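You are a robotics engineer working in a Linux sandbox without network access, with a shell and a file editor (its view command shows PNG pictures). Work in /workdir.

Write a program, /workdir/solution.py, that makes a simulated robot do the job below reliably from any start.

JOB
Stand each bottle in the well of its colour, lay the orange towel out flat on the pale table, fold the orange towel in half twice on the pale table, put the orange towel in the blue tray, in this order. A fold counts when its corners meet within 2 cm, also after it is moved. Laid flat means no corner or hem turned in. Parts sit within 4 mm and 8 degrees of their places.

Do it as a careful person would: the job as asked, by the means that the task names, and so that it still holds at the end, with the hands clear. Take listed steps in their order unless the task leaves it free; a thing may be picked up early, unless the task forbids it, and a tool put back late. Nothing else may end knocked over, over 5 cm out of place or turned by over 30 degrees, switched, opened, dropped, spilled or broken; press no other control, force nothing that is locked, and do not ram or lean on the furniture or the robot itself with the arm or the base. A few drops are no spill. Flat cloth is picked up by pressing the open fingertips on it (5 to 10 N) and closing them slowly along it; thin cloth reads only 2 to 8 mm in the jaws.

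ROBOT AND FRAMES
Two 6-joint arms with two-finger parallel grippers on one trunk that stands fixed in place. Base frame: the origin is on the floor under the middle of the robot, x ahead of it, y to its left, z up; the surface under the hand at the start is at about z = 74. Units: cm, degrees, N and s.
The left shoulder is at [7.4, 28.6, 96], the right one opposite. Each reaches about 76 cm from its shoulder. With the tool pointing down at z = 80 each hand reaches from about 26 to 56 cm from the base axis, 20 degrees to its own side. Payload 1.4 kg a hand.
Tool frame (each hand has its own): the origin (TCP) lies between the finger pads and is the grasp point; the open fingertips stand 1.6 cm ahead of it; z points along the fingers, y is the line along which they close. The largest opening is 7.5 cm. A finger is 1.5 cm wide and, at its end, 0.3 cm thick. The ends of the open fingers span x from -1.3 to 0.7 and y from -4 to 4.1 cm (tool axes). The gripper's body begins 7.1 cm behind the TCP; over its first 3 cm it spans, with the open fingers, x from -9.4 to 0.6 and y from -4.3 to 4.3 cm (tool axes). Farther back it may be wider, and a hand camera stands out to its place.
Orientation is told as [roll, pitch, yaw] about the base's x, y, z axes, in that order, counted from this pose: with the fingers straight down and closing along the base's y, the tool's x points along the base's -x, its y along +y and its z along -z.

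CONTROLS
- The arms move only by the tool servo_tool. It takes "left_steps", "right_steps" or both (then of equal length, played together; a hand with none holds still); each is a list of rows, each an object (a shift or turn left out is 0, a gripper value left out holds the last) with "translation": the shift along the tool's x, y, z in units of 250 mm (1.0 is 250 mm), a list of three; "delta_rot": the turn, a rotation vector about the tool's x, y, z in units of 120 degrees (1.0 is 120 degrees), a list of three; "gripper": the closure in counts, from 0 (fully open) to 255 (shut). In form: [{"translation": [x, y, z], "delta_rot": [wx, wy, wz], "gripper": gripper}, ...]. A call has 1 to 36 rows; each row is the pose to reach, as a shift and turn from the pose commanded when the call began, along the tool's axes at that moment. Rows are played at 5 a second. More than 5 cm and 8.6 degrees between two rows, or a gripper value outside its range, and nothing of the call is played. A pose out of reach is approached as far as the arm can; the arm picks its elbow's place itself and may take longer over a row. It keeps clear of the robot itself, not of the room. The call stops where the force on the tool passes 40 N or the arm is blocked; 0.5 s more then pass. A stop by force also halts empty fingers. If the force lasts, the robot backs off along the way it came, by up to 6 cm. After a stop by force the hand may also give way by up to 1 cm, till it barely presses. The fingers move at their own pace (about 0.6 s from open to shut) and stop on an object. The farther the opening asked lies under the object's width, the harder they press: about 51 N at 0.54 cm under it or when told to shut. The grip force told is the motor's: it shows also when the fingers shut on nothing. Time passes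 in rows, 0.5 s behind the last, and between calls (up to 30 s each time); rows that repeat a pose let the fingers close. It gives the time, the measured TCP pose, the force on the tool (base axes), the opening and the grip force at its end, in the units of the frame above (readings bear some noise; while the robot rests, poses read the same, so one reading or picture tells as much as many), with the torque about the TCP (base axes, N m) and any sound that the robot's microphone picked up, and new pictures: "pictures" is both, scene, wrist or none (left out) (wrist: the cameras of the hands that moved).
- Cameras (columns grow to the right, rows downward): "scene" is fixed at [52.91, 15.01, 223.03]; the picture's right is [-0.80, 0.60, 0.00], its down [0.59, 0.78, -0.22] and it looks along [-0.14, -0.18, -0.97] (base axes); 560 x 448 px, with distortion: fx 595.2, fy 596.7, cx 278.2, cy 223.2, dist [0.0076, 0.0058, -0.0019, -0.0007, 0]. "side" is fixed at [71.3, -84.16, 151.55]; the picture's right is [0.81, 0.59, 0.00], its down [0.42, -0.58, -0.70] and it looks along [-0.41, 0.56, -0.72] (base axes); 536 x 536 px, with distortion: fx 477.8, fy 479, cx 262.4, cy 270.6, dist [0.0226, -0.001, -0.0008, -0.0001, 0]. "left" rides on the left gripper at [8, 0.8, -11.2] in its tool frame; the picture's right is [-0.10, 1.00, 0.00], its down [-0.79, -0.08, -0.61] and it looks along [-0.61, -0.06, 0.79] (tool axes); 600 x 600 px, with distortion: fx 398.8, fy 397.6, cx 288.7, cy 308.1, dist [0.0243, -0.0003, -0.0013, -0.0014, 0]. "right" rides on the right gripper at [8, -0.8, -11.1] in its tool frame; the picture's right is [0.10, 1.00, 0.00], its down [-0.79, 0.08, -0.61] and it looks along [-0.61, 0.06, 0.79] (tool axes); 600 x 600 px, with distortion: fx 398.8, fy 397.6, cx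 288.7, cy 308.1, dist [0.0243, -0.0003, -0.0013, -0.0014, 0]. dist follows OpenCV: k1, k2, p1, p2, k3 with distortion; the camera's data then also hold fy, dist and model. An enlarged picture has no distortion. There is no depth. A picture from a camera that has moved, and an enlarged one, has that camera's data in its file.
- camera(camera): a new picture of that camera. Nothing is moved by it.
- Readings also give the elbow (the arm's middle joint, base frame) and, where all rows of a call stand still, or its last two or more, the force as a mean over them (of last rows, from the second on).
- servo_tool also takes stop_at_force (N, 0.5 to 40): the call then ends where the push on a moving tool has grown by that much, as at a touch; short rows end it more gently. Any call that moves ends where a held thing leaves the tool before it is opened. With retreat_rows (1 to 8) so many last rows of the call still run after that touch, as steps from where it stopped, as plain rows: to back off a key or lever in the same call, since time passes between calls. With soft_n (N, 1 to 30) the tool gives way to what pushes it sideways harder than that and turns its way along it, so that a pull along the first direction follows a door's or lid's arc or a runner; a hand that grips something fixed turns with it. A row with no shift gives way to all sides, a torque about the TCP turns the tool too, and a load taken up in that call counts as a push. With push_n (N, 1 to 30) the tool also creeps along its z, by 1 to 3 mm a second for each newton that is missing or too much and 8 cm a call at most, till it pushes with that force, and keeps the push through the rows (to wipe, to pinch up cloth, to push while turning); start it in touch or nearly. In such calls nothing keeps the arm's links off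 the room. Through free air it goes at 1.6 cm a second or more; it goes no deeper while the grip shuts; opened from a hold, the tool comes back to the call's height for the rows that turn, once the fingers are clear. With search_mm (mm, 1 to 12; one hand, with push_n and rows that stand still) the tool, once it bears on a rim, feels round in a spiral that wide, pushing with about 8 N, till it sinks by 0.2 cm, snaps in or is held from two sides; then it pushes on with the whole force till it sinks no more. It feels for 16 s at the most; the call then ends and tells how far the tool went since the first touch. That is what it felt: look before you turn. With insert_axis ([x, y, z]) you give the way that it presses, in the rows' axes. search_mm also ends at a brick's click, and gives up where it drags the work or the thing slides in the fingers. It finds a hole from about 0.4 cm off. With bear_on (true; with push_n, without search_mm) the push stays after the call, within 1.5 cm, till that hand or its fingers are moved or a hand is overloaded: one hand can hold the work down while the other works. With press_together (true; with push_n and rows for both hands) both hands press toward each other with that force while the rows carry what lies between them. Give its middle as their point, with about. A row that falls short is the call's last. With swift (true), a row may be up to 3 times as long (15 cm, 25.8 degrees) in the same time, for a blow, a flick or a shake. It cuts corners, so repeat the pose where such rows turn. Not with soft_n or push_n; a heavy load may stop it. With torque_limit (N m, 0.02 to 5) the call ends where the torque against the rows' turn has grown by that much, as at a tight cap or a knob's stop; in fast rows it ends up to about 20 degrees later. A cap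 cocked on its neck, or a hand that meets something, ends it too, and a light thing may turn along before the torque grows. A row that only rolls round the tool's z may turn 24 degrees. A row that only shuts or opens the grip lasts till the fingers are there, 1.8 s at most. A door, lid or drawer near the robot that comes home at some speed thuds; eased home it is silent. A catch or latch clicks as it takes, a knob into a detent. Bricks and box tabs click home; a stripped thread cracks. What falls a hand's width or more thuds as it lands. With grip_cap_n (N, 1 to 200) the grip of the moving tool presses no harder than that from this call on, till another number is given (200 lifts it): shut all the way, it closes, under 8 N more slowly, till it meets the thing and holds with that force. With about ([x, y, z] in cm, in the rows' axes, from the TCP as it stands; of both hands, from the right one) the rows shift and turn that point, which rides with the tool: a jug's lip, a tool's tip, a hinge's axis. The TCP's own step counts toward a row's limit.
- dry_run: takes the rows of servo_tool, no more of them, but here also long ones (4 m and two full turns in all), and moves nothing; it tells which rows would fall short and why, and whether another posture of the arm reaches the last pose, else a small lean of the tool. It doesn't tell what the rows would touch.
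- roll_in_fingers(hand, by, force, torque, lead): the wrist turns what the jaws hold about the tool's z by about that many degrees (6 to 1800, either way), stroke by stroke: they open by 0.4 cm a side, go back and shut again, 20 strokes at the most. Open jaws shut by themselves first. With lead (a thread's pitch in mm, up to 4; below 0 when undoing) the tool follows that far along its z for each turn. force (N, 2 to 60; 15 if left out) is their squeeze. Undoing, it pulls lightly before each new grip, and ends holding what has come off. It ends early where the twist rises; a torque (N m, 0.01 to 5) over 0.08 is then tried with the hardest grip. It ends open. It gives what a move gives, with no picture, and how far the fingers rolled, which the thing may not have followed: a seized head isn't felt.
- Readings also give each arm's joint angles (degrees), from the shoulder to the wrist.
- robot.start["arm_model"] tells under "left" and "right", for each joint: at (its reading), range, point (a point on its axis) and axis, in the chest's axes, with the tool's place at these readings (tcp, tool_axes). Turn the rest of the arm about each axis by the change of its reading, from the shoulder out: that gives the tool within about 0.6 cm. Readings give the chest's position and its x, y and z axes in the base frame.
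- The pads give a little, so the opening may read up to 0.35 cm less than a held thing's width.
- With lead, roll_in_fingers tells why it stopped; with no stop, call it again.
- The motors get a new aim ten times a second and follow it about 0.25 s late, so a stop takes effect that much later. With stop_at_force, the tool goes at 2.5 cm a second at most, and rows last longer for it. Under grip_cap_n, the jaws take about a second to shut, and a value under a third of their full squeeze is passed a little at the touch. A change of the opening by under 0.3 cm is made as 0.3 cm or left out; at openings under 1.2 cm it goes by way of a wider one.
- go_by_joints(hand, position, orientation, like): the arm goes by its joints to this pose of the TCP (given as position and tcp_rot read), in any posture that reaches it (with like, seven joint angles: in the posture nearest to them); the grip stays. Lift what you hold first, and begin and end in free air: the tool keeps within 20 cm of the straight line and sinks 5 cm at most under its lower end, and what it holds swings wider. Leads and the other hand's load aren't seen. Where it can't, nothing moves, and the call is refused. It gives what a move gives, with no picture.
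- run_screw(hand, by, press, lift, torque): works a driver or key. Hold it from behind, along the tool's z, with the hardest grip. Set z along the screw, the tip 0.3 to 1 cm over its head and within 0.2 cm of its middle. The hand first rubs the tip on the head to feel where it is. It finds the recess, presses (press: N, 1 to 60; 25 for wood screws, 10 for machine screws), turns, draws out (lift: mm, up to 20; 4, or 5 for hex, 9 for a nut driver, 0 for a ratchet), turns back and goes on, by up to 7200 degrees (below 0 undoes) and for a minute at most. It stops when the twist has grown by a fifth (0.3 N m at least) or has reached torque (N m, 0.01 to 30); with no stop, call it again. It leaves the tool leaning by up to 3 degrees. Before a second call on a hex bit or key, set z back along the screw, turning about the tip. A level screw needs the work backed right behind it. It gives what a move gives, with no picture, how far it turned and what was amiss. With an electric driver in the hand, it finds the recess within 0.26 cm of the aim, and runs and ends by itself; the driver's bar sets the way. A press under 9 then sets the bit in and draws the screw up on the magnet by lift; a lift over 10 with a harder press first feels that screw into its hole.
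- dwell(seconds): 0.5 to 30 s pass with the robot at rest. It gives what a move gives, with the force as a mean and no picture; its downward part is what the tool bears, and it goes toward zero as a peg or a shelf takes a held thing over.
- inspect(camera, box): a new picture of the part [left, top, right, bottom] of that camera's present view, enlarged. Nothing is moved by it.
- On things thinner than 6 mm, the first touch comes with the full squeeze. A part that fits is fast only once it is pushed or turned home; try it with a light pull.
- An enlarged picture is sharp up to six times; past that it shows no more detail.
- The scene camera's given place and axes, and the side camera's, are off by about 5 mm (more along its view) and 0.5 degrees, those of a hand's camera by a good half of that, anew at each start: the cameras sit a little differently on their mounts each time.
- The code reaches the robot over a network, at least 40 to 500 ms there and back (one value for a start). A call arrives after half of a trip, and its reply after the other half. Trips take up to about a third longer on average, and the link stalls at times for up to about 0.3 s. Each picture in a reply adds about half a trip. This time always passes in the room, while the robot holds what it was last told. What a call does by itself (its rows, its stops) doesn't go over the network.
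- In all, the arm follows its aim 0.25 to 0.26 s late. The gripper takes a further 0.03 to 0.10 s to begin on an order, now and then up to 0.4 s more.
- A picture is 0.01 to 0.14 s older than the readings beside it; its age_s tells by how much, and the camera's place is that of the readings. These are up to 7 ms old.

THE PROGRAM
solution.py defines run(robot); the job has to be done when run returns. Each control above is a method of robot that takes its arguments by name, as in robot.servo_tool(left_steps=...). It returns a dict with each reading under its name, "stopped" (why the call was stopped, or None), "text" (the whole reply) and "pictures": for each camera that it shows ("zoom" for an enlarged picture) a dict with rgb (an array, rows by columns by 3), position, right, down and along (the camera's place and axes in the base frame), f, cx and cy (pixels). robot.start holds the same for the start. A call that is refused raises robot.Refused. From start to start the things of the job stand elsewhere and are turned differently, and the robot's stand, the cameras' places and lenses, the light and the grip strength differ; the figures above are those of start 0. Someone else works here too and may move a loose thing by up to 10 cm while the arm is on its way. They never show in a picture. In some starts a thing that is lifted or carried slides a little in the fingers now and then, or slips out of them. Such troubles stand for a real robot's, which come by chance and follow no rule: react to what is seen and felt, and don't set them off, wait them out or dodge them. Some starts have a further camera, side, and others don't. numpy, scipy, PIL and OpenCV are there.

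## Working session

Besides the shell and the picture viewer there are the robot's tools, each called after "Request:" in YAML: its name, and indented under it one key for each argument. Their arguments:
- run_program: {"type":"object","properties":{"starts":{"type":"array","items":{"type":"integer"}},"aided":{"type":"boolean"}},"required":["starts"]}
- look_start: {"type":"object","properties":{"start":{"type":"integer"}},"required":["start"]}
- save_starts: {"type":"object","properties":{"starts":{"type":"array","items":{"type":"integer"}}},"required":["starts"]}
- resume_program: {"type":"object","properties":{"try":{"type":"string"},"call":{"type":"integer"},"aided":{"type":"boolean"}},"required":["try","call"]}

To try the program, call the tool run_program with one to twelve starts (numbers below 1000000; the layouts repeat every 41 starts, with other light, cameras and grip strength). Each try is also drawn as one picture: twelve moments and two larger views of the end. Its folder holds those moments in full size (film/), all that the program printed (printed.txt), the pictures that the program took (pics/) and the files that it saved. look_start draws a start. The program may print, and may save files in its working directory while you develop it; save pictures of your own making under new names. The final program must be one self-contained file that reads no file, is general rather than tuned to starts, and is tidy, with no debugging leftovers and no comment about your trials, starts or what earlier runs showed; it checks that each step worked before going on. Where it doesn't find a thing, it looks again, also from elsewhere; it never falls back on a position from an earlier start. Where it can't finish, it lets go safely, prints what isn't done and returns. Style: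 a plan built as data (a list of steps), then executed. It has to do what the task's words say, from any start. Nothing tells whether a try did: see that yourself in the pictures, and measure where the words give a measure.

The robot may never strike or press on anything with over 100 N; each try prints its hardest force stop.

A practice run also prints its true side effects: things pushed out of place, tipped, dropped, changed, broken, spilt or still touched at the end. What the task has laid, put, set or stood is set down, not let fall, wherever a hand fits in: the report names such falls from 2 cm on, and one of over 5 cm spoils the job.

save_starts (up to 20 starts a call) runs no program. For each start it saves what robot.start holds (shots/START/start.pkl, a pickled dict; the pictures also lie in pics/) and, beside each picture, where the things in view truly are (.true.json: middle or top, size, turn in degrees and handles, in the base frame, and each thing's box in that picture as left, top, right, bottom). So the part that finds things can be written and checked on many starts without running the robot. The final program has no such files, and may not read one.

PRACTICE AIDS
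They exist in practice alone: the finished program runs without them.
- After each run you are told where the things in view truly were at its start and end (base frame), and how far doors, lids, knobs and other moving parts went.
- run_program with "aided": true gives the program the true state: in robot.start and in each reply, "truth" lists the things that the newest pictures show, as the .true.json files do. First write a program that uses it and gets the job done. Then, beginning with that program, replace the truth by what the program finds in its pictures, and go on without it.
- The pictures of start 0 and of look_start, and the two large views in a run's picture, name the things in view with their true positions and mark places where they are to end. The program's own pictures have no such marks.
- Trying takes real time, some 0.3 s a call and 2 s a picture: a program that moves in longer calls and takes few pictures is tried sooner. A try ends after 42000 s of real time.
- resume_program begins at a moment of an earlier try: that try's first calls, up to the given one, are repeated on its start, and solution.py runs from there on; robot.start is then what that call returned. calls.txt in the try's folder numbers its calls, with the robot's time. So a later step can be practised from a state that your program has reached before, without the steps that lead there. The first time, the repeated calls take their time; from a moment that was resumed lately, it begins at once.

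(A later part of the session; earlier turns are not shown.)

```bash
cd /workdir && sed -n 100,185p src/p2_reach.py; grep -B7 "each other" runs/060_start14/log.txt | cut -c1-220 | head -18; grep -n "def shake_out" -A14 src/p8_towel.py; grep -n "class Room" -A32 src/p4_see.py; cat dev/w1.py
```

```text
        room = np.minimum(clearance(hand, poses, obstacles, arm.opening),
                          3 + poses.p[:, 2] - min(arm.aim.p[2], goal.p[2], TRAVEL_Z + 3))
        return round(np.sum(np.maximum(1.5 - room, 0) ** 3))

    return min(ways, key=risk)


def approach(rig, goals, obstacles, **options):
    """Take raised hands to raised goals: together, or else one after the other."""
    def ways(hands):
        return {hand: route(rig, hand, goals[hand], obstacles) for hand in hands}

    stopped = rig.move(ways(goals), **options)
    if stopped == OUT_OF_REACH and len(goals) > 1:
        for hand in (*goals, *goals):
            stopped = rig.move(ways([hand]), **options)
    if stopped or any(norm(rig.arms[hand].pose.p - goals[hand].p) > 2 for hand in goals):
        raise Trouble(stopped or "the arms are in each other's way")


def descend(rig, hand, goal, tolerance):
    """Ease a hand straight down to its goal."""
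    above = rig.arms[hand].pose.p[2] - goal.p[2]
    if above > 2:
        rig.go(hand, *(shifted(goal, z * UP) for z in (0.6 * above, 1.2, 0)))
    rig.settle(hand, goal, tolerance)


def raise_hands(rig, obstacles, hands=tuple(HANDS)):
    """Draw low hands up to the height at which they pass over everything."""
    ways = {}
    for hand in hands:
        arm = rig.arms[hand]
        rise = TRAVEL_Z - placed(arm.aim, FINGERTIP)[2]
        if rise > 1:
            shift = at_height(combinations((-6, -3, 0, 3, 6), (-6, -3, 0, 3, 6)).T, rise)
            turns = np.tile(arm.aim.R, (len(shift), 1, 1))
            cost = norm(shift[:, :2]) + sum(np.minimum(awkwardness(
                rig, hand, Pose(arm.aim.p + share * shift, turns), obstacles, arm.opening), 30)
                for share in (0.3, 0.6, 1))
            ways[hand] = [shifted(arm.aim, shift[cost.argmin()])]
    if ways and rig.move(ways):
        for hand, way in ways.items():
            rig.move({hand: way})


# Joint angles that hold an arm over the robot's own plate, or folded back behind it.
RESTING = {
    "left": [(-60, -3, 103, 70, 0, 0), (-85, -3, 103, 70, 0, 0), (-6, -55, 135, -60, 0, 0)],
    "right": [(-50, -3, 103, 70, 0, 0), (-90, -3, 103, 70, 0, 0), (-115, -3, 103, 70, 0, 0)],
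}


def make_way(rig, hand, obstacles):
    """Rest a raised hand on its own side, unless it is there already."""
    if HANDS[hand] * rig.arms[hand].pose.p[1] < 25:
        rest = max(RESTING[hand], key=lambda q: -abs(q[0] - 40 * HANDS[hand]))
        approach(rig, {hand: forward(hand, rest)}, obstacles)


def hidden_by(hand, pose, eye, points):
    """Which points an arm in this pose hides from the eye."""
    centres, radii = arm_balls(hand, pose, hand_balls())
    centres = np.vstack([centres, np.linspace(centres[-1], shoulder(hand), 6)]) - eye
    widths = np.arcsin(np.minimum((np.r_[radii, [ARM_RADIUS] * 6] + 1.5) / norm(centres), 1))
    return (unit(points - eye) @ unit(centres).T > np.cos(widths)).any(-1)


def behind_arms(rig, points):
    return np.any([hidden_by(hand, arm.pose, rig.scene.pose.p, points)
                   for hand, arm in rig.arms.items()], axis=0)


def clear_view(rig, points, obstacles, hands=tuple(HANDS)):
    """Rest those arms that hide any of these points from the scene camera; they must be raised."""
    ways = {}
    for hand in hands:
        now = inverse(hand, rig.arms[hand].aim)
        best = min([now] + RESTING[hand], key=lambda q: 1e-4 * np.abs(now - q).max()
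                   + hidden_by(hand, forward(hand, q), rig.scene.pose.p, points).mean())
        if best is not now:
            ways[hand] = route(rig, hand, forward(hand, best), obstacles)
    if ways:
        rig.travel(ways)


[164 290s]       TRUE [ 33.  -27.7 120.8  36.1 -33.  118.   31.6   5.2 104.5  36.8  -1.9 115.4] top 121.8 open 0.27 gaps03,12,01,23 [26.08 38.46  6.14  8.8 ]
[164 290s]   carry [('l', array([ 39.73,  -1.24, 102.08]), array([-15., -15., -15.])), ('r', array([ 38.34, -21.03, 133.  ]), array([-30., -60.,  30.]))] 1.53
[165 292s]    mv l tip [ 40.74  -2.64 103.52] err [ 0.99 -1.3   1.37] 4.55 F [-3.3  0.3  3.8] w 0.65   
[165 292s]    mv r tip [ 38.02 -20.75 131.91] err [-0.29  0.31 -1.08] 2.19 F [ 2.3  0.5 -5.4] w 0.23   
[166 292s]       TRUE [ 33.  -16.3 132.4  38.4 -20.6 132.9  28.2  -3.1  97.5  37.7  -5.2 106.9] top 132.9 open 0.18 gaps03,12,01,23 [12.05 20.26  6.9   9.73]
[168 295s]    mv l tip [ 40.54  -2.88 103.29] err [ 0.81 -1.52  1.13] 4.61 F [ 0.7 -2.5  6.5] w 7.45   
[170 301s]    mv l tip [ 22.55  26.83 145.34] err [ 0.4  -1.41  1.45] 3.66 F [0.  0.3 0.8] w 7.47   
[170 301s] TROUBLE the arms are in each other's way
--
[236 433s]       TRUE [ 36.2 -31.9 119.1  34.  -27.6 120.9  35.5 -11.4 120.   41.6 -14.8 111. ] top 123.1 open 0.21 gaps03,12,01,23 [17.93 16.27  4.83  6.98]
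[236 433s]   carry [('l', array([ 39.67,  -2.08, 104.89]), array([-15., -30.,  -0.])), ('r', array([ 38.34, -21.03, 133.  ]), array([-30., -60.,  30.]))] 1.57
[237 435s]    mv l tip [ 40.87  -4.56 106.85] err [ 1.2  -2.32  1.82] 7.33 F [-5.9  0.6  7.1] w 0.38   
[237 435s]    mv r tip [ 37.81 -20.68 131.81] err [-0.47  0.4  -1.19] 4.55 F [  3.6  -0.6 -13.8] w 0.27   
[238 435s]       TRUE [ 38.7 -20.4 132.2  34.7 -17.3 131.6  38.4 -10.3 117.2  40.6 -20.  110.5] top 132.2 open 0.16 gaps03,12,01,23 [1.94 7.92 5.06 9.95]
[240 438s]    mv l tip [ 40.88  -4.28 106.41] err [ 1.21 -2.05  1.39] 6.61 F [-0.9 -1.2  8.4] w 7.44   
[242 444s]    mv l tip [ 22.58  26.44 146.02] err [ 0.41 -1.77  2.14] 5.56 F [-0.3 -0.7  0.1] w 7.47   
[242 444s] TROUBLE the arms are in each other's way
328:def shake_out(rig, room, lane, yaws, span):
329-    """Lay the hanging towel away from the robot, so that its free end lies open."""
330-    for speed, rest, places in LAYING_AWAY:
331-        carry(rig, [station(yaws, lane, *place, span, 0, 60) for place in places], room.obstacles(),
332-              speed=speed, rest=rest)
333-    let_go(rig, dict.fromkeys(yaws, -lane.R[:, 0]), room.obstacles())
334-
335-
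336-def hand_span(rig):
337-    return norm(rig.arms["left"].tip - rig.arms["right"].tip)
338-
339-
340-def taut_span(width, holds, grip):
341-    return width + holds["left"][1] - holds["right"][1] + 0.3 + 0.03 * grip.splay
342-
252:class Room:
253-    """Where the rigid things were last seen."""
254-
255-    def __init__(self):
256-        self.wall = self.board = self.tray = self.holder = self.held = self.towel = None
257-        self.tray_shift, self.misses, self.laid, self.packet_facing = 0.0, 0, None, 0.0
258-        self.bottles, self.tries, self.calibrated = {}, Counter(), False
259-        self.cloth = np.zeros((0, 3))
260-
261-    def off_towel(self, points):
262-        return np.min(norm(points[:, None] - self.cloth), axis=1, initial=99)
263-
264-    def ground(self, point):
265-        on_board = np.all(abs(local(self.board, point))[..., :2] < BOARD_SIZE[:2] / 2 + 0.7, -1)
266-        return np.where(on_board, BOARD_Z, TABLE_Z)
267-
268-    def over_well(self, colour, height, facing=0):
269-        pose, wells = self.holder
270-        return Pose(placed(pose, wells[colour] + height * UP), pose.R @ turn("z", facing))
271-
272-    def seated(self, colour):
273-        bottle = self.bottles.get(colour)
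274-        return bool(bottle and norm(bottle.p - self.over_well(colour, -WELL_DEPTH).p) < 0.7)
275-
276-    def obstacles(self, but=()):
277-        boxes = {colour: Box(Pose(placed(bottle, 4 * UP), bottle.R), 2.8 * UP, BOTTLE_RADIUS)
278-                 for colour, bottle in self.bottles.items()}
279-        if self.wall:
280-            boxes["wall"] = slab(shifted(self.wall, [0, 5, -10]), np.array([200, 10, 200]))
281-        if self.holder:
282-            boxes["holder"] = slab(shifted(self.holder.pose, -HOLDER_SIZE[2] * UP), HOLDER_SIZE)
283-        if self.board:
284-            boxes["board"] = slab(self.board, BOARD_SIZE)
# offline: towel motions with ideal perception
import sys,time,os; sys.path.insert(0,'/workdir/dev');os.chdir('/tmp')
from b1 import *
from v import views
def sheet(pose,l,w):
    r=placed(pose,rectangle(l,w));P=np.vstack([np.linspace(a,b,int(norm(a-b)*4),endpoint=False) for a,b in zip(r,np.roll(r,-1,0))]);return Outline(P,np.ones(len(P),bool))
v=[v for v in views('006_start7') if v.n==26][0];heap=find_towel(v,lambda P:P[:,0]<0)
S={}
sol.VERBOSE=os.environ.get("V")
sol.survey_towel=lambda rig,room,h=0:(raise_hands(rig,room.obstacles()),clear_view(rig,WORK_AREA.points(),room.obstacles()))
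sol.confirm_towel=lambda *a:0;sol.survey_tray=lambda *a:0
sol.find_far_edge=lambda o,near,w:Pose(placed(near,[44 if w==TOWEL_WIDTH else 39 if near.R[0,0]<0 else 30,0,0]),near.R)
sol.find_crease=lambda *a:np.zeros(2);sol.find_towel=lambda *a:room.towel
_carry=sol.carry
def carry2(rig,st,ob,*a,**k):
    if 'stop_at_force' in k:
        t,f=st[0];m=(t['left'].p+t['right'].p)/2;sp=next(S['spans']);st=[({h:Pose(m+unit(p.p-m)*sp/2,p.R) for h,p in t.items()},f)]
    _carry(rig,st,ob,*a,**k)
sol.carry=carry2
_sl=sol.slide_towel
def sl(rig,room,now,t,p,h):
    _sl(rig,room,now,t,p,h);room.towel=sheet(Pose(placed(lane,[16.3,0,0]),lane.R),44.8,29.3)
sol.slide_towel=sl
_catch=sol.catch_lowest
def catch2(*a): _catch(*a);S['L'].pop(0)
sol.catch_lowest=catch2
Rig.hand_view=lambda r,h:r.arms[h].camera_pose(r.arms[h].read,r.arms[h].errors)
sol.sight_lowest=lambda cam,top:(cam.p,unit(top-S['L'][0]*UP+3*heading(s*77)-cam.p))
Rig.look=lambda s,p:None
sol.PICS=False
for s in map(int,sys.argv[1:]) if sys.argv[1:] else range(30):
    room=true_room(s);room.bottles={c:room.over_well(c,-WELL_DEPTH) for c in COLOURS};F=Fake(s);rig=Rig(F)
    room.tray=frame(room.tray.p,(bearing(room.tray.R[:,0])+90)%180-90);out=[];t0=time.time()
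    def do(n,f):
        if os.environ.get('ONLY') and n not in os.environ['ONLY'].split(','): return
        try: sol.survey_towel(rig,room);f()
        except Trouble as e: out.append((n,str(e)))
    by=0 if spare_room(room)>3.6 else next((by for by in (3, 4.5, 6, 7.5, 9) if spare_room(room, by) > 4.3), 10)
    if by: do('push',lambda:push_tray(rig,room,by));room.tray=shifted(room.tray,-by*room.tray.R[:,1])
    gap,lane=plan_lane(room.obstacles())
    room.towel=heap._replace(points=heap.points-heap.points.mean(0)+at_height(common.truth(s)['orange towel']['centre'],74))
    def diamond(p,f): return sheet(frame(placed(lane,p)+7*heading(bearing(lane.R[:,0])+f),bearing(lane.R[:,0])+f+45),10,10)
    sol.find_towel=lambda *a:next(seq,room.towel)
    seq=iter([diamond([6+s%3*3,-14+s%4*2,0],45)]);S['spans']=iter([25]);S['L']=[50] if s%2 else [28+s%5*4,50]
    do('short',lambda:flatten_towel(rig,room))
    seq=iter([diamond([8,-12,0],45)]*2);S['spans']=iter([42,25]);S['L']=[30+s%5*3,44,50,49] if s%2 else [52,49]
    room.towel=sheet(frame(placed(lane,[36,-8,0]),30),20,20);room.laid=shake_out;do('far',lambda:flatten_towel(rig,room))
    room.laid=None;seq=iter([])
    room.towel=sheet(Pose(placed(lane,[24,0,0]),lane.R),32,29.3)
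    do('shake1',lambda:flatten_towel(rig,room))
    room.laid=shake_out;do('draw',lambda:flatten_towel(rig,room))
    room.towel=sheet(Pose(placed(lane,[20.2,0,0]),lane.R),44.8,29.8);do('fold1',lambda:halve_towel(rig,room))
    room.towel=sheet(Pose(placed(lane,[19,0,0]),lane.R),22.2,29.8);do('turn',lambda:turn_towel(rig,room))
    R=lane.R@turn('z',5)
    room.towel=sheet(Pose(placed(lane,[18.5,-0.5,0]),R),29.8,22.2);do('fold2',lambda:fold_towel(rig,room,SECOND_FOLD))
    room.towel=sheet(Pose(placed(lane,[26,0,0]),R),14.8,22.2);F.hold=1;do('put',lambda:put_in_tray(rig,room))
    if by: do('back',lambda:push_tray(rig,room,-by))
    print(s,by,'gap %.1f'%gap,lane.p[:2],bearing(lane.R[:,0]).round(),out,'%.0fs sim %.0fs cpu'%(F.t,time.time()-t0),flush=True)
```

```bash
cd /workdir && cp -r src src_bak060 && cat > /tmp/e.py <<'EOF'
import sys; sys.path.insert(0,'dev')
from ed import *
fn('p2_reach','approach','''
def approach(rig, goals, obstacles, **options):
    """Take raised hands to raised goals: together, or else one after the other."""
    def ways(hands):
        return {hand: route(rig, hand, goals[hand], obstacles) for hand in hands}

    def astray(hand):
        return norm(rig.arms[hand].pose.p - goals[hand].p) > 2

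    stopped = rig.move(ways(goals), **options)
    if stopped == OUT_OF_REACH and len(goals) > 1:
        for hand in (*goals, *goals):
            stopped = rig.move(ways([hand]), **options)
    for hand in filter(astray, goals):
        stopped = stopped or rig.move({hand: [goals[hand]]}, **options)
    if stopped or any(map(astray, goals)):
        raise Trouble(stopped or "the arms are in each other's way")
''')
sub('p4_see','self.bottles, self.tries, self.calibrated = {}, Counter(), False','self.bottles, self.tries, self.calibrated, self.lead = {}, Counter(), False, "right"')
sub('p7_cloth','def plan_pinches(rig, pinches, obstacles, freedom, then=None):','def plan_pinches(rig, pinches, obstacles, freedom, then=None, yaws=(90, -90)):')
sub('p7_cloth','/ 1.5, (90, -90), range','/ 1.5, yaws, range')
fn('p7_cloth','station','''
def station(yaws, line, ahead, height, span, splay, freedom, lean=0.0):
    """Hands over a line on the table; splay turns their jaws toward the corners' diagonals.

    ahead, height, splay and lean are for both hands alike, or pairs for the left and the right one.
    """
    rows = np.transpose(np.broadcast_arrays(ahead, [span / 2, -span / 2], height, splay, lean))
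    return {hand: Pose(placed(line, row[:3]),
                       line.R @ turn("y", -row[4]) @ attitude(yaws[hand] + HANDS[hand] * row[3]))
            for hand, row in zip(HANDS, rows) if hand in yaws}, freedom


def paired(hand, own, other):
    """A hand's own value and the other hand's, as a pair for the left and the right one."""
    return (own, other) if hand == "left" else (other, own)
''')
fn('p6_towel_see','sight_lowest','''
def sight_lowest(view):
    """The line of sight to the lowest point of the hanging towel, if that is in view."""
    mask = morph(coloured(view, "orange"), cv2.MORPH_OPEN, 3)
    for part in patches(mask, 1500):
        rays = unit(view.ray(np.argwhere(part)[:, ::-1]))
        if rays[:, 2].max() > 0.4:
            dbg_lowest(view, mask, unit(rays[rays[:, 2] < rays[:, 2].min() + 0.015].mean(0)))  #dbg
            return view.pose.p, unit(rays[rays[:, 2] < rays[:, 2].min() + 0.015].mean(0))
    return None
''')
fn('p6_towel_see','nearest_points','''
def crossing(sights, guess):
    """The point nearest to lines of sight, and by how much they miss it; guess settles what they leave open."""
    def misses(point):
        return np.array([np.cross(point - eye, ray) for eye, ray in sights])

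    point = least_squares(lambda point: np.append(misses(point), 0.06 * (point - guess)[:2]), guess).x
    return point, norm(misses(point)).max()
''')
fn('p8_towel','take_tip','''
def take_tip(rig, room, lane, hands, tips, depth=4.3):
    """Pinch up the first of these tips that is in reach; gives the hand and its yaw to the cloth."""
    for tip, hand in itertools.product(tips, hands):
        later = Pose(placed(lane, [15, 12 * HANDS[hand], 10]), lane.R @ turn("z", -18 * HANDS[hand]))
        # Only one way round leaves the wrist the turn that it needs to hang the towel up.
        yaws = (90, -90) if holding(rig) else [90 * HANDS[hand]]
        for pinch in tip_pinches(room.towel, tip, depth + 0.5 * (room.misses % 3)):
            then = {hand: joined(later, inverted(frame(pinch.anchor, pinch.inward)))}
            cost, poses = plan_pinches(rig, {hand: pinch}, room.obstacles(), 12, then, yaws)
            dbg("tip", hand, pinch.anchor, round(pinch.inward), cost)  #dbg
            if np.isfinite(cost):
                hover(rig, poses, room.obstacles(), pinch.opening)
                room.misses += 1
                pinch_cloth(rig, {hand: pinch}, poses)
                room.misses = 0
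                return hand, yaw_to_cloth(pinch, poses[hand])
    raise Trouble("no tip of the towel is in reach")


def tips_near(outline, spot, spread):
    """The outline's tips, those first that are likeliest the corner which is looked for at a spot."""
    return [corner.point for corner in sorted(find_corners(outline), key=lambda corner: (
        norm(corner.point - spot) / spread + np.sqrt(min(corner.flaw, 25))))]
''')
sub('p8_towel','''# Cloth that was caught from below leaves the jaws sideways, and so toward the other hand.
SIDEWAYS = {"left": -90, "right": 90}
HANG_HEIGHT = 63.0
''','''# The yaw of a hand to cloth that it caught from below, and that so leaves it on its camera's side.
CAUGHT = 180
HANG_HEIGHT = 67.0
''')
fn('p8_towel','hang','''
def hang(rig, room, lane, hand, yaw):
    """Let the towel hang from one hand alone, high over the lane."""
    other = opposite(hand)
    if rig.arms[other].opening < 3:
        rig.set_jaws([other], FULL_OPENING, rest=2)
    raise_hands(rig, room.obstacles(), [other])
    make_way(rig, other, room.obstacles() + [hanging_room(rig, hand)])
    halfway = (rig.arms[hand].tip[2] - TABLE_Z + HANG_HEIGHT) / 2
    carry(rig, [station({hand: yaw}, lane, 16, halfway, 10, -110, 60, 45),
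                station({hand: yaw}, lane, 16, HANG_HEIGHT, 10, -180, 40, 90)], room.obstacles(), speed=18)
''')
fn('p8_towel','level_pose','''
def level_pose(rig, hand, point, obstacles, backs, lean, roll, dislike):
    """A nearly level pose that faces a point, and from which the hand can draw back by each of backs.

    dislike gives the cost of the bearing that it faces.
    """
    yaw, more, twist = combinations(range(-140, 141, 10), (-20, -13, -6, 0, 6), (-30, -15, 0, 15, 30))
    R = attitude(yaw, lean + more) @ turn_by(np.outer(roll + twist, UP))
    poses = [Pose(point - back * heading(yaw) - down * UP, R) for back, down in backs]
    motion = norm(inverse(hand, poses[0]) - inverse(hand, rig.arms[hand].aim))
    cost = dislike(yaw) + (more / 12) ** 2 + (twist / 25) ** 2 + (motion / 150) ** 2 + sum(
        awkwardness(rig, hand, pose, obstacles + [PLATE_BERTH], FULL_OPENING) for pose in poses)
    k = cost.argmin(); dbg("level pose", hand, point, yaw[k], lean + more[k], roll + twist[k], cost[k])  #dbg
    if np.isinf(cost.min()):
        raise Trouble("the hanging towel's end is out of reach")
    return [chosen(pose, cost.argmin()) for pose in poses]
'''.replace('level_pose(rig','level_poses(rig').replace('A nearly level pose that faces a point, and from which the hand can draw back by each of backs.','Nearly level poses that face a point from these places (back, down).').replace('that it faces','that they face').replace('obstacles, backs,','obstacles, places,').replace('in backs]','in places]'))
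fn('p8_towel','find_lowest','''
def find_lowest(rig, room, hand):
    """The lowest point of the hanging towel, as a hand's camera sees it from two sides at its level."""
    top, obstacles = rig.arms[opposite(hand)].tip, room.obstacles()
    lowest, sights = top - 49 * UP, []

    def seen_already(yaw):
        return sum((np.maximum(45 - abs(wrapped(yaw - bearing(ray))), 0) / 12) ** 2 for _, ray in sights[-1:])

    for _ in range(6):
        pose, = level_poses(rig, hand, lowest, obstacles, [(15, -4)], 72, 0, seen_already)
        approach(rig, {hand: pose}, obstacles + [hanging_room(rig, opposite(hand))],
                 opening=FULL_OPENING, rest=1)
        sight = sight_lowest(rig.hand_view(hand))
        if not sight:
            lowest = top + 0.75 * (lowest - top)
        elif abs(sight[1][2]) > 0.22:
            lowest = lowest + 0.7 * (crossing([sight], lowest)[0] - lowest)
        else:
            sights = sights[-1:] + [sight]
            lowest, miss = crossing(sights, lowest)
            dbg("lowest", lowest - top, miss, sight[1]); dbg("     ", *_true_towel())  #dbg
            if sights[0][1] @ sight[1] < 0.95 and miss < 1.3 and norm((lowest - top)[:2]) < 16:
                return lowest
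        lowest = top + np.clip(lowest - top, [-10, -10, -55], [10, 10, -22])
    raise Trouble("the hanging towel's end cannot be made out")
''')
fn('p8_towel','catch_lowest','''
def catch_lowest(rig, room, hand):
    """Take the lowest point of the hanging towel, which is always a corner.

    The hand comes with its camera up, so that its slanting fingers reach no cloth higher up.
    """
    top, obstacles = rig.arms[opposite(hand)].tip, room.obstacles()
    for attempt in range(3):
        goal = find_lowest(rig, room, hand) + (1.9 + 0.7 * attempt) * UP
        start, *way = level_poses(rig, hand, goal, obstacles, [(9, 2.5), (-0.3, 2.5), (-0.3, 0)], 80, 180,
                                  lambda yaw: heading(yaw) @ (goal - top) / 4)
        approach(rig, {hand: start}, obstacles + [hanging_room(rig, opposite(hand))])
        rig.go(hand, *way, speed=14)
        if PICS: rig.hand_view(hand)  #dbg
        rig.set_jaws([hand], 0.0)
        rig.call("dwell", seconds=1.0)
        if PICS: rig.hand_view(hand); dbg("caught", hand_span(rig), rig.arms[hand].opening, *_true_towel())  #dbg
        if hand in holding(rig):
            return
        rig.go(hand, start, opening=FULL_OPENING)
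    raise Trouble(f"the {hand} hand missed the hanging towel's end")
''')
fn('p8_towel','tip_over','''
def tip_over(rig, room, lane, yaws, high):
    """Turn the towel that hangs from the high hand end over end, with the other hand at its foot."""
    length = 0.92 * hand_span(rig)
    span = max(0.54 * length, 19)
    top, drop = HANG_HEIGHT - 5, np.sqrt(max(length ** 2 - span ** 2, 0))
    first, last = (station(yaws, shifted(lane, HANDS[hand] * (6 - span / 2) * lane.R[:, 1]), 15,
                           paired(hand, top, top - drop), span, paired(hand, -140, -60), 60,
                           paired(hand, 70, 30)) for hand in (high, opposite(high)))
    level = station(yaws, lane, 13, top - drop / 2, max(length, span), -90, 60, 30)
    if PICS: carry(rig, [first, level], room.obstacles(), speed=18); dbg_side(rig, 32)  #dbg
    if PICS: return carry(rig, [last], room.obstacles(), speed=18)  #dbg
    carry(rig, [first, level, last], room.obstacles(), speed=18)
''')
fn('p8_towel','exchange_corner','''
def exchange_corner(rig, room, lane, yaws, hand):
    """Lay a hand's end of the diagonal away, and take the corner beside the other end; gives its yaw."""
    pair = partial(paired, hand)
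    for speed, rest, places in LAYING_AWAY:
        carry(rig, [station(yaws, lane, pair(ahead, 9), pair(height + 1, 9), 24, pair(-130, -50), 60, pair(45, 0))
                    for ahead, height in places], room.obstacles(), speed=speed, rest=rest)
    let_go(rig, {hand: lane.R[:, 0]}, room.obstacles())
    spot = placed(lane, [8, 12 * HANDS[hand], 0])
    clear_view(rig, spot + circle(12), room.obstacles(), [hand])
    room.towel = find_towel(rig.look_around(spot, 26), partial(behind_arms, rig))
    dbg_side(rig)  #dbg
    tips = [tip for tip in tips_near(room.towel, spot, 2.5) if norm(tip - spot) < 15]
    return take_tip(rig, room, lane, [hand], tips[:2])[1]
''')
fn('p8_towel','take_short_edge','''
def take_short_edge(rig, room, lane, unfolding):
    """Go from corner to corner of the crumpled towel, up to a short edge; gives the yaws and span.

    The hand that came second leads the next time, since its side of the towel hangs out best.
    """
    spot = placed(lane, [5, 12 * HANDS[room.lead], 0])
    tips = tips_near(room.towel, spot, 9) + list(room.towel.points[::30])
    # With both fingertips on the cloth, a pinch takes the top layer alone and so undoes folds.
    high, yaw = take_tip(rig, room, lane, [room.lead, opposite(room.lead)], tips, 7.2 if unfolding else 4.3)
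    mishaps = 0
    for _ in range(7):
        low = room.lead = opposite(high)
        yaws = {high: yaw, low: CAUGHT}
        try:
            hang(rig, room, lane, high, yaw)
            catch_lowest(rig, room, low)
            diagonal = hand_span(rig) > 47
            tip_over(rig, room, lane, yaws, high)
            if not diagonal:
                high, yaw = low, CAUGHT
                continue
            yaws[low] = exchange_corner(rig, room, lane, yaws, low)
            span = stretch(rig, room, lane, yaws)
            if 20.5 < span < 31.5:
                return yaws, span
        except Trouble:
            dbg("MISHAP", sys.exc_info()[1])  #dbg
            mishaps += 1
            if mishaps > 1 or high not in holding(rig):
                raise
    raise Trouble("no short edge of the towel came to hand")
''')
fn('p8_towel','flatten_towel','''
def flatten_towel(rig, room):
    """Hanging free opens one end of the towel, so it is laid out one way and then the other."""
    lane, edge = plan_lane(room.obstacles())[1], room.laid != "folded" and open_edge(room.towel)
    room.tries["edge"] += 1
    if edge and room.tries["edge"] == 2:
        slide_towel(rig, room, edge_between(*edge), [0], [6],
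                    [((5, aside), (5, -aside)) for aside in (11, 9)])
        survey_towel(rig, room)
        return
    if edge and room.tries["edge"] < 5:
        yaws, span = lift_edge(rig, room, lane, edge)
        lay_out = draw_out if room.laid is shake_out else shake_out
    else:
        unfolding, room.laid = room.laid == "folded", None
        yaws, span = take_short_edge(rig, room, lane, unfolding)
        lay_out = shake_out
    room.laid, room.tries["edge"] = lay_out, 0
    lay_out(rig, room, lane, yaws, span)
    dbg("LAID", lay_out.__name__)  #dbg
    survey_towel(rig, room)
''')
s=open('dev/w1.py').read()
s=s.replace("sol.sight_lowest=lambda cam,top:(cam.p,unit(top-S['L'][0]*UP+3*heading(s*77)-cam.p))","sol.sight_lowest=lambda cam:(cam.p,unit(max((a.tip for a in rig.arms.values()),key=lambda p:p[2])-S['L'][0]*UP+(3+s%4)*heading(s*77)-cam.p))\n_ex=sol.exchange_corner\ndef ex(rig,room,lane,yaws,hand): S['side']=HANDS[hand];r=_ex(rig,room,lane,yaws,hand);S['side']=0;return r\nsol.exchange_corner=ex\n_dbg=sol.dbg\ndef dbg2(*a):\n    _dbg(*a)\n    if a[0]=='MISHAP': out.append(str(a[1]))\nsol.dbg=dbg2")
s=s.replace("sol.find_towel=lambda *a:next(seq,room.towel)","sol.find_towel=lambda *a:diamond([6+s%3*3,S['side']*(14-s%4*2),0],-45*S['side']) if S.get('side') else room.towel")
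open('dev/w1.py','w').write(s)
EOF
python3 /tmp/e.py && python3 dev/build.py tt && ONLY=short,far timeout 550 dev/w.sh
```

```text
2625 lines
Traceback (most recent call last):
  File "/workdir/dev/w1.py", line 53, in <module>
    do('short',lambda:flatten_towel(rig,room))
    ~~^^^^^^^^^^^^^^^^^^^^^^^^^^^^^^^^^^^^^^^^
  File "/workdir/dev/w1.py", line 44, in do
    try: sol.survey_towel(rig,room);f()
                                    ~^^
  File "/workdir/dev/w1.py", line 53, in <lambda>
    do('short',lambda:flatten_towel(rig,room))
                      ~~~~~~~~~~~~~^^^^^^^^^^
  File "/workdir/dev/sol.py", line 2215, in flatten_towel
    yaws, span = take_short_edge(rig, room, lane, unfolding)
                 ~~~~~~~~~~~~~~~^^^^^^^^^^^^^^^^^^^^^^^^^^^^
  File "/workdir/dev/sol.py", line 2136, in take_short_edge
    catch_lowest(rig, room, low)
    ~~~~~~~~~~~~^^^^^^^^^^^^^^^^
  File "/workdir/dev/w1.py", line 25, in catch2
    def catch2(*a): _catch(*a);S['L'].pop(0)
                    ~~~~~~^^^^
  File "/workdir/dev/sol.py", line 2069, in catch_lowest
    rig.call("dwell", seconds=1.0)
    ~~~~~~~~^^^^^^^^^^^^^^^^^^^^^^
  File "/workdir/dev/sol.py", line 381, in call
    reply = getattr(self.robot, control)(**arguments)
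            ~~~~~~~^^^^^^^^^^^^^^^^^^^^^
AttributeError: 'Fake' object has no attribute 'dwell'
Traceback (most recent call last):
  File "/workdir/dev/w1.py", line 53, in <module>
    do('short',lambda:flatten_towel(rig,room))
    ~~^^^^^^^^^^^^^^^^^^^^^^^^^^^^^^^^^^^^^^^^
  File "/workdir/dev/w1.py", line 44, in do
    try: sol.survey_towel(rig,room);f()
                                    ~^^
  File "/workdir/dev/w1.py", line 53, in <lambda>
    do('short',lambda:flatten_towel(rig,room))
                      ~~~~~~~~~~~~~^^^^^^^^^^
  File "/workdir/dev/sol.py", line 2215, in flatten_towel
    yaws, span = take_short_edge(rig, room, lane, unfolding)
                 ~~~~~~~~~~~~~~~^^^^^^^^^^^^^^^^^^^^^^^^^^^^
  File "/workdir/dev/sol.py", line 2136, in take_short_edge
    catch_lowest(rig, room, low)
    ~~~~~~~~~~~~^^^^^^^^^^^^^^^^
  File "/workdir/dev/w1.py", line 25, in catch2
    def catch2(*a): _catch(*a);S['L'].pop(0)
                    ~~~~~~^^^^
  File "/workdir/dev/sol.py", line 2069, in catch_lowest
    rig.call("dwell", seconds=1.0)
    ~~~~~~~~^^^^^^^^^^^^^^^^^^^^^^
  File "/workdir/dev/sol.py", line 381, in call
    reply = getattr(self.robot, control)(**arguments)
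            ~~~~~~~^^^^^^^^^^^^^^^^^^^^^
AttributeError: 'Fake' object has no attribute 'dwell'
```

```bash
cd /workdir && cat dev/fake.py && sed -i '7a\    def dwell(s,seconds): s.t+=seconds;return dict(s.r,stopped=None,text="",time=s.t)' dev/fake.py && ONLY=short,far timeout 550 dev/w.sh
```

```text
# offline stand-in for the robot: ideal servo, no physics
from sol import *
import sol,pickle
from common import load
class Fake:
    class Refused(Exception): pass
    def __init__(s,start): s.start=load(start);s.r={k:v for k,v in s.start.items() if k!='pictures'};s.t=0;s.hold=0.5
    def servo_tool(s,**k):
        for h in HANDS:
            st=k.get(h+'_steps')
            if not st: continue
            assert len(st)<=36
            p=np.array(s.r[h+'_position'],float);R=turn('xyz',s.r[h+'_tcp_rot'])@FINGERS_DOWN;lp,lR=p,R
            for row in st:
                q,Q=p+R@np.array(row['translation'])*25,R@turn_by(np.array(row['delta_rot'])*120)
                assert norm(q-lp)<5 and norm(turn_vector(lR.T@Q))<8.6,(norm(q-lp),norm(turn_vector(lR.T@Q)))
                j=inverse(h,Pose(q,Q));sl=np.minimum(j-JOINT_RANGE[:,0],JOINT_RANGE[:,1]-j).min();cl=clearance(h,Pose(q,Q),[],4.)
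                if sl<-.5 or cl<-.2: print('  !!',h,q,j,'slack %.1f clear %.1f'%(sl,cl))
                lp,lR=q,Q
                if 'gripper' in row: s.r[h+'_grip_width']=max(s.hold,7.5*(1-row['gripper']/255))
            s.r[h+'_position']=lp;s.r[h+'_tcp_rot']=Rotation.from_matrix(lR@FINGERS_DOWN).as_euler('xyz',degrees=True);n=len(st)
        s.t+=n/5+.5
        return dict(s.r,stopped=None,text='',time=s.t)
5 6 gap 4.6 [ 23. -15.] 0.0 ["the hanging towel's end is out of reach", "the hanging towel's end is out of reach", ('far', "the hanging towel's end is out of reach")] 133s sim 3s cpu
18 0 gap 6.0 [ 23.  -16.5] 0.0 ["the hanging towel's end is out of reach", "the hanging towel's end is out of reach", ('short', "the hanging towel's end is out of reach")] 222s sim 3s cpu
23 0 gap 5.5 [ 23.8 -19.5] -4.0 ["the hanging towel's end is out of reach", "the hanging towel's end is out of reach", ('short', "the hanging towel's end is out of reach"), "the hanging towel's end is
```

```bash
cd /workdir && python3 dev/w1.py 2>/dev/null 1 >/dev/null; for s in 5 18 23; do ONLY=short,far python3 dev/w1.py $s >/dev/null; grep "level pose" /tmp/log.txt | grep -B2 inf | head -3; done; ONLY=short python3 dev/w1.py 1 2 > /dev/null; grep -E "carry|level|tip " /tmp/log.txt | grep -v "mv " | sed 's/array//g' | cut -c1-190
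```

```text
grep: /tmp/log.txt: No such file or directory
grep: /tmp/log.txt: No such file or directory
grep: /tmp/log.txt: No such file or directory
grep: /tmp/log.txt: No such file or directory
```

```bash
cd /workdir && for s in 5 18 23; do V=1 ONLY=short,far python3 dev/w1.py $s | grep "level pose" | grep -B2 inf | head -3; done; V=1 ONLY=short python3 dev/w1.py 2 | grep -E "carry|level|tip " | grep -v "mv " | sed 's/array//g' | cut -c1-190
```

```text
level pose left [ 41.2  -18.38 104.93] -60.0 72.0 0.0 0.07553984662961946
level pose left [ 42.27 -17.74 110.86] -20.0 72.0 0.0 0.6268577379295621
level pose left [ 42.62 -18.3  112.9 ] -140.0 60.0 150.0 inf
level pose left [ 39.34 -21.31  97.33] -60.0 72.0 0.0 0.012475187995290654
level pose left [ 39.55 -21.19 100.41] -20.0 72.0 0.0 0.46787421752282926
level pose left [ 41.87 -25.48 102.89] -140.0 60.0 150.0 inf
level pose left [ 39.41 -25.6   92.  ] -60.0 72.0 0.0 0.3649132504115096
level pose left [ 41.67 -24.09  91.13] -100.0 72.0 0.0 0.44823743167757196
level pose left [ 44.64 -28.44  92.9 ] -140.0 60.0 150.0 inf
tip right [ 33.21 -28.44  75.4 ] 13 0.8373174142890893
  carry [('r', ([ 39.41, -19.1 , 109.54]), ([ 15., -15., -15.]))] 0.7097064529573661
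  carry [('r', ([ 39.41, -19.1 , 141.  ]), ([15.,  0., -0.]))] 1.047099452602042
level pose left [ 39.41 -19.11  92.  ] -100.0 72.0 0.0 0.5080413493958739
level pose left [ 36.18 -17.81 101.23] -100.0 72.0 0.0 0.018028369874019644
level pose left [ 34.78 -17.45 105.08] -50.0 72.0 0.0 0.6036435925270297
level pose left [ 34.92 -16.92 106.9 ] 0.0 74.0 150.0 1.563786199674622
  carry [('l', ([ 39.67,  -1.08, 110.23]), ([-45., -45.,  60.])), ('r', ([ 38.34, -20.03, 136.  ]), ([  0., -15.,   0.]))] 1.538304591837588
  carry [('l', ([ 37.88,   2.06, 123.12]), ([ 30., -45., -30.])), ('r', ([ 35.65, -29.87, 123.12]), ([-15., -30.,  -0.]))] 3.38239858082947
  carry [('l', ([ 39.18,  -8.06, 136.  ]), ([-15., -15., -15.])), ('r', ([ 37.86, -27.01, 110.23]), ([0., 0., 0.]))] 0.43785519357535985
  carry [('l', ([ 40.11,  -9.13, 138.5 ]), ([-15., -45.,   0.]))] 0.6996686214210321
  carry [('l', ([ 40.11,  -9.13, 141.  ]), ([  0., -15., -15.]))] 0.9449070865610771
level pose right [40.11 -9.13 92.  ] -10.0 66.0 0.0 0.8728280767804422
level pose right [40.26 -7.33 90.59] 50.0 66.0 0.0 1.711284837114106
level pose right [35.64 -6.93 92.9 ] 100.0 74.0 180.0 1.9253021243686297
  carry [('l', ([ 39.18,  -8.06, 136.  ]), ([ 15., -30., -15.])), ('r', ([ 37.48, -32.36,  98.03]), ([15., -0., 15.]))] 0.8528296471006747
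  carry [('l', ([ 38.34,   8.6 , 117.01]), ([ 15., -30., -15.])), ('r', ([ 35.19, -36.41, 117.01]), ([ -0., -15.,  -0.]))] 1.1260683135881597
  carry [('l', ([40.04,  4.27, 98.03]), ([ 15.,   0., -45.])), ('r', ([ 38.34, -20.03, 136.  ]), ([ 15., -15.,  15.]))] 0.8778797380520201
  carry [('l', ([33.62, -1.66, 83.  ]), ([-15.,   0., -60.])), ('r', ([ 24.46, -25.08, 120.5 ]), ([ -0., -15.,  15.]))] 1.0762931433270324
  carry [('l', ([33.62, -1.66, 83.  ]), ([-15.,   0., -60.])), ('r', ([ 25.96, -25.18, 119.5 ]), ([ -0., -15.,  15.]))] 0.8245603555733982
  carry [('l', ([33.62, -1.66, 83.  ]), ([-15.,   0., -60.])), ('r', ([ 40.92, -26.23, 112.5 ]), ([0., 0., 0.]))] 0.8682195001273199
  carry [('l', ([33.62, -1.66, 83.  ]), ([-15.,   0., -60.])), ('r', ([ 48.9 , -26.78, 103.  ]), ([0., 0., 0.]))] 0.89933808701515
  carry [('l', ([33.62, -1.66, 83.  ]), ([-30.,  15., -45.])), ('r', ([ 55.88, -27.27,  92.  ]), ([0., 0., 0.]))] 1.013108149396253
  carry [('l', ([33.62, -1.66, 83.  ]), ([-45.,  30., -30.])), ('r', ([ 59.87, -27.55,  80.  ]), ([0., 0., 0.]))] 1.028107030135822
tip right [ 38.23 -21.    75.4 ] 42 0.0
  carry [('l', ([36.38, -5.19, 98.  ]), ([-45.,  -0., -60.])), ('r', ([ 35.17, -22.48,  98.  ]), ([ -0., -15.,  -0.]))] 1.8840019433423332
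  carry [('l', ([ 36.38,  -5.19, 116.  ]), ([-45.,  15.,  45.])), ('r', ([ 35.17, -22.48, 116.  ]), ([ -0., -45.,  15.]))] 4.394651008603217
  carry [('l', ([ 36.64,  -1.37, 116.  ]), ([-45.,  -0.,  60.])), ('r', ([ 34.9 , -26.31, 116.  ]), ([ -0., -45.,   0.]))] 1.9860557948054278
  carry [('l', ([ 26.14,  -0.98, 119.5 ]), ([-30., -30.,  15.])), ('r', ([ 24.45, -25.23, 119.5 ]), ([  0., -60.,   0.]))] 1.335282374622354
  carry [('l', ([ 27.64,  -1.09, 118.5 ]), ([-30., -30.,  15.])), ('r', ([ 25.95, -25.33, 118.5 ]), ([  0., -60.,   0.]))] 0.9327148333703505
  carry [('l', ([ 42.6 ,  -2.13, 111.5 ]), ([-15., -45.,  30.])), ('r', ([ 40.91, -26.38, 111.5 ]), ([ -0., -30.,   0.]))] 0.9923702803783863
  carry [('l', ([ 50.58,  -2.69, 102.  ]), ([-15., -30.,  45.])), ('r', ([ 48.89, -26.93, 102.  ]), ([ 15., -15.,   0.]))] 1.0581805521114718
  carry [('l', ([57.57, -3.18, 91.  ]), ([-15., -30.,  45.])), ('r', ([ 55.87, -27.42,  91.  ]), ([  0., -15.,  -0.]))] 0.9023616615519495
  carry [('l', ([61.56, -3.46, 79.  ]), ([-15., -30.,  45.])), ('r', ([ 59.86, -27.7 ,  79.  ]), ([  0., -15.,  -0.]))] 0.851637959962179
```

```bash
cd /workdir && cat > /tmp/e.py <<'EOF'
import sys; sys.path.insert(0,'dev')
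from ed import *
sub('p8_towel','''        # Only one way round leaves the wrist the turn that it needs to hang the towel up.
        yaws = (90, -90) if holding(rig) else [90 * HANDS[hand]]
''','')
sub('p8_towel','''            cost, poses = plan_pinches(rig, {hand: pinch}, room.obstacles(), 12, then, yaws)''','''            # Only one way round leaves the wrist the turn that it needs to hang the towel up.
            cost, poses = plan_pinches(rig, {hand: pinch}, room.obstacles(), 12, then, [90 * HANDS[hand]])''')
sub('p8_towel','''            if not diagonal:
                high, yaw = low, CAUGHT
                continue
            yaws[low] = exchange_corner(rig, room, lane, yaws, low)
            span = stretch(rig, room, lane, yaws)
''','''            if diagonal:
                yaws[low] = exchange_corner(rig, room, lane, yaws, low)
            if not diagonal or yaw == CAUGHT:
                high, yaw = low, yaws[low]
                continue
            span = stretch(rig, room, lane, yaws)
''')
sub('p8_towel','''    halfway = (rig.arms[hand].tip[2] - TABLE_Z + HANG_HEIGHT) / 2
    carry(rig, [station({hand: yaw}, lane, 16, halfway, 10, -110, 60, 45),
                station({hand: yaw}, lane, 16, HANG_HEIGHT, 10, -180, 40, 90)], room.obstacles(), speed=18)''','''    over = partial(station, {hand: yaw}, Pose(lane.p * [1, 0.55, 1], lane.R), 14)
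    halfway = (rig.arms[hand].tip[2] - TABLE_Z + HANG_HEIGHT) / 2
    carry(rig, [over(halfway, 0, -110, 60, 45), over(HANG_HEIGHT, 0, -180, 40, 90)], room.obstacles(), speed=18)''')
s=open('dev/w1.py').read()
s=s.replace("[28+s%5*4,50]","[28+s%5*4,50,51]").replace("[30+s%5*3,44,50,49]","[30+s%5*3,44,50,49,50]")
open('dev/w1.py','w').write(s)
EOF
python3 /tmp/e.py && python3 dev/build.py tt && ONLY=short,far timeout 550 dev/w.sh;  V=1 ONLY=short python3 dev/w1.py 1 | grep -E "carry|level|tip " | grep -v "mv " | sed 's/array//g' | cut -c1-170
```

```text
2625 lines
  !! left [28.95  1.6  99.69] [-56.07 -23.22 148.64 -18.08  12.11   4.  ] slack 26.4 clear -0.5
4 0 gap 5.8 [ 23. -12.] 0.0 [] 316s sim 6s cpu
  !! left [ 28.38   4.76 108.13] [-46.77 -25.36 118.81  27.92  -2.77   2.31] slack 56.2 clear -0.6
  !! left [ 27.65   3.91 108.24] [-52.43 -23.91 116.78  29.9    6.23   7.18] slack 58.1 clear -0.6
16 0 gap 5.9 [23.  -6.5] 0.0 [] 331s sim 6s cpu
tip right [ 38.81 -20.94  75.4 ] 13 0.0
  carry [('r', ([ 37.  ,  -7.98, 109.52]), ([15., -0.,  0.]))] 0.643505534218151
  carry [('r', ([ 37.  ,  -7.98, 141.  ]), ([15.,  0., 15.]))] 1.1078319383102775
level pose left [37.   -7.98 92.  ] -70.0 72.0 0.0 0.2542960116414409
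level pose left [39.16 -7.06 90.89] -20.0 66.0 0.0 1.2989433914175053
level pose left [37.92 -4.1  92.9 ] -110.0 60.0 180.0 3.019937615222336
  carry [('l', ([38.  ,  3.87, 98.02]), ([-15.,  15., -45.])), ('r', ([ 38. , -20.5, 136. ]), ([ -0., -15.,   0.]))] 0.8218740870242699
  carry [('l', ([ 36.  ,   8.06, 117.01]), ([ -0., -15., -15.])), ('r', ([ 36.  , -37.06, 117.01]), ([-15., -15.,   0.]))] 0.8744425723135867
  carry [('l', ([ 38. ,  -8.5, 136. ]), ([-15., -15., -15.])), ('r', ([ 38.  , -32.87,  98.02]), ([ 0., 15., 15.]))] 0.7679828871648848
  carry [('l', ([ 24.5,  -2.5, 120.5]), ([ -0., -15., -30.])), ('r', ([ 32. , -26.5,  83. ]), ([ 0., 15., 15.]))] 0.5279638561919026
  carry [('l', ([ 26. ,  -2.5, 119.5]), ([  0., -15., -15.])), ('r', ([ 32. , -26.5,  83. ]), ([ 0., 15., -0.]))] 0.17539062854350357
  carry [('l', ([ 41. ,  -2.5, 112.5]), ([  0., -15.,  -0.])), ('r', ([ 32. , -26.5,  83. ]), ([0., 0., 0.]))] 0.18517930895065274
  carry [('l', ([ 49. ,  -2.5, 103. ]), ([0., 0., 0.])), ('r', ([ 32. , -26.5,  83. ]), ([0., 0., 0.]))] 0.061625291649975864
  carry [('l', ([56. , -2.5, 92. ]), ([0., 0., 0.])), ('r', ([ 32. , -26.5,  83. ]), ([0., 0., 0.]))] 0.04586729983318554
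  carry [('l', ([60. , -2.5, 80. ]), ([0., 0., 0.])), ('r', ([ 32. , -26.5,  83. ]), ([0., 0., 0.]))] 0.037726238651526654
tip left [34.99 -5.49 75.4 ] -45 0.21760000000000002
  carry [('l', ([35.  , -5.33, 98.  ]), ([-15., -15.,   0.])), ('r', ([ 35.  , -23.67,  98.  ]), ([ 15., -15.,  -0.]))] 0.3428498852613955
  carry [('l', ([ 35.  ,  -5.33, 116.  ]), ([-15., -45., -30.])), ('r', ([ 35.  , -23.67, 116.  ]), ([ 15., -45.,  -0.]))] 1.0719681774994863
  carry [('l', ([ 35.,  -2., 116.]), ([-15., -45.,  -0.])), ('r', ([ 35., -27., 116.]), ([ -0., -45.,   0.]))] 0.7240824322164752
  carry [('l', ([ 24.5 ,  -2.35, 119.5 ]), ([-15., -45., -45.])), ('r', ([ 24.5 , -26.65, 119.5 ]), ([  0., -60.,   0.]))] 1.5965216972971161
  carry [('l', ([ 26.  ,  -2.35, 118.5 ]), ([-15., -45., -45.])), ('r', ([ 26.  , -26.65, 118.5 ]), ([  0., -60.,   0.]))] 1.4177724310176436
  carry [('l', ([ 41.  ,  -2.35, 111.5 ]), ([-15., -30., -30.])), ('r', ([ 41.  , -26.65, 111.5 ]), ([  0., -30.,   0.]))] 0.8942724212291607
  carry [('l', ([ 49.  ,  -2.35, 102.  ]), ([  0., -30., -30.])), ('r', ([ 49.  , -26.65, 102.  ]), ([  0., -15.,   0.]))] 0.5584722453174407
  carry [('l', ([56.  , -2.35, 91.  ]), ([  0., -30., -15.])), ('r', ([ 56.  , -26.65,  91.  ]), ([  0., -15., -15.]))] 0.3910794496049076
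  carry [('l', ([60.  , -2.35, 79.  ]), ([  0., -30., -15.])), ('r', ([ 60.  , -26.65,  79.  ]), ([  0., -15., -15.]))] 0.3582164072137255
```

```bash
cd /workdir && python3 - <<'EOF'
import sys; sys.path.insert(0,'dev')
from ed import *
sub('p8_towel','''        low = room.lead = opposite(high)
''','''        low = room.lead = opposite(high)
        dbg_cap()  #dbg
''')
EOF
sed -i 's/CAP=420/CAP=300/' src/tt.py; python3 dev/build.py tt; cat dev/g.py | head -30; python3 dev/g.py 060_start7 | tail -22; grep -E "TOWEL|crease|far edge" runs/060_start7/log.txt | tail -7 | cut -c1-220
```

```text
2626 lines
#!/usr/bin/env python3
# g.py RUNPREFIX: true corners, relative to the lowest, in the frame of the towel's own sides (a = out over the hems, b = out over the fold-2 open side)
import sys,os,glob;sys.path.insert(0,'/workdir/dev');os.chdir('/tmp')
from v import *
from sol import *
def row(t):
    c=np.array(t['own_corners']);o=np.array(t['corners']);m=np.array(t['centre'])
    if not 0.2<t['lies_open']<0.6: return
    e=np.roll(o,-1,0)-o;e[:,2]=0
    ang=np.degrees(np.angle(np.sum(np.exp(4j*np.radians(bearing(e))))))/4
    dirs=heading(ang+90*np.arange(4));mid=c.mean(0)-m;mid[2]=0
    a=dirs[(dirs@mid).argmax()];b=np.cross(UP,a)
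    f=lambda p,q:'(%5.1f %5.1f z%4.1f)'%((p-q)@a,(p-q)@b,p[2]-q[2])
    if t['lies_open']>0.4:
        P=sorted([sorted([c[0],c[3]],key=lambda p:p[2]),sorted([c[1],c[2]],key=lambda p:p[2])],key=lambda p:-p[0]@b)
        return 'half L '+f(P[0][1],P[0][0])+' R '+f(P[1][1],P[1][0])
    k=c[:,2].argmin();order=[k,3-k,(3-k)^1,k^1]
    d=lambda i,j:norm((c[order[i]]-c[order[j]])[:2])
    return 'quart '+' '.join(f(c[i],c[k]) for i in order[1:])+'  pairs 12 %.1f 34 %.1f 23 %.1f 14 %.1f | 13 %.1f 24 %.1f'%(d(0,1),d(2,3),d(1,2),d(0,3),d(0,2),d(1,3))
for d in sorted(glob.glob('/workdir/runs/'+sys.argv[1]+'*')):
    r=os.path.basename(d);print(r);last=None
    if not os.path.exists(d+'/views.pkl'): continue
    for v in views(r):
        t=v.truth.get('orange towel')
        if t and v.name=='scene' and min(v.openings.values())>3:
            s=row(t)
            if s and s!=last: print('  ',v.n,s)
            last=s
060_start7
   3 quart ( -9.7  20.9 z 0.2) ( 13.1  13.2 z 2.3) ( 10.1   6.5 z 0.0)  pairs 12 23.1 34 7.4 23 24.1 14 12.0 | 13 18.6 24 24.5
   121 half L (  0.2   0.4 z 0.8) R (  0.7   0.4 z 0.5)
   130 half L (  0.2   0.4 z 0.7) R (  0.6   0.4 z 0.5)
   154 quart (  0.2   0.4 z 0.7) ( -0.3   0.6 z 2.0) ( -0.7  -1.3 z 2.5)  pairs 12 0.4 34 1.9 23 0.5 14 1.5 | 13 0.7 24 1.9
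   172 quart (  0.4   0.5 z 0.7) (  0.2   0.7 z 1.9) ( -0.2  -2.6 z 2.6)  pairs 12 0.6 34 3.3 23 0.3 14 2.6 | 13 0.7 24 3.2
[95 186s] TOWEL area 1343.75 at [ 42.95 -12.66] -0.18 sides [28.93 45.07 29.34 45.  ] ragged 0.54 flaws [0.5, 0.2, 0.4, 0.5]
[122 230s] TOWEL area 679.36 at [ 42.31 -12.33] 0.65 sides [29.29 22.54 29.32 22.39] ragged 0.81 flaws [0.4, 1.5, 0.3, 0.5]
[131 252s] TOWEL area 667.71 at [ 40.95 -12.69] 1.92 sides [21.76 29.78 22.13 29.37] ragged 0.72 flaws [0.2, 0.5, 0.1, 0.3]
[143 273s] far edge [29.26  0.72  0.  ] 1.56 {'left': array([ 4.42, -3.5 ,  0.61]), 'right': array([4.08, 4.15, 0.54])}
[146 277s] crease 45 [-0.5  -0.24]
[155 290s] TOWEL area 338.3 at [ 49.06 -12.41] 0.89 sides [21.76 14.88 22.19 13.82] ragged 0.78 flaws [0.2, 0.9, 0.7, 1.3]
[173 323s] TOWEL area 335.24 at [ 39.34 -47.97] -1.1 sides [13.21 20.26 15.57 21.83] ragged 1.94 flaws [2.6, 5.1, 0.8, 25.2, 6.8]
```

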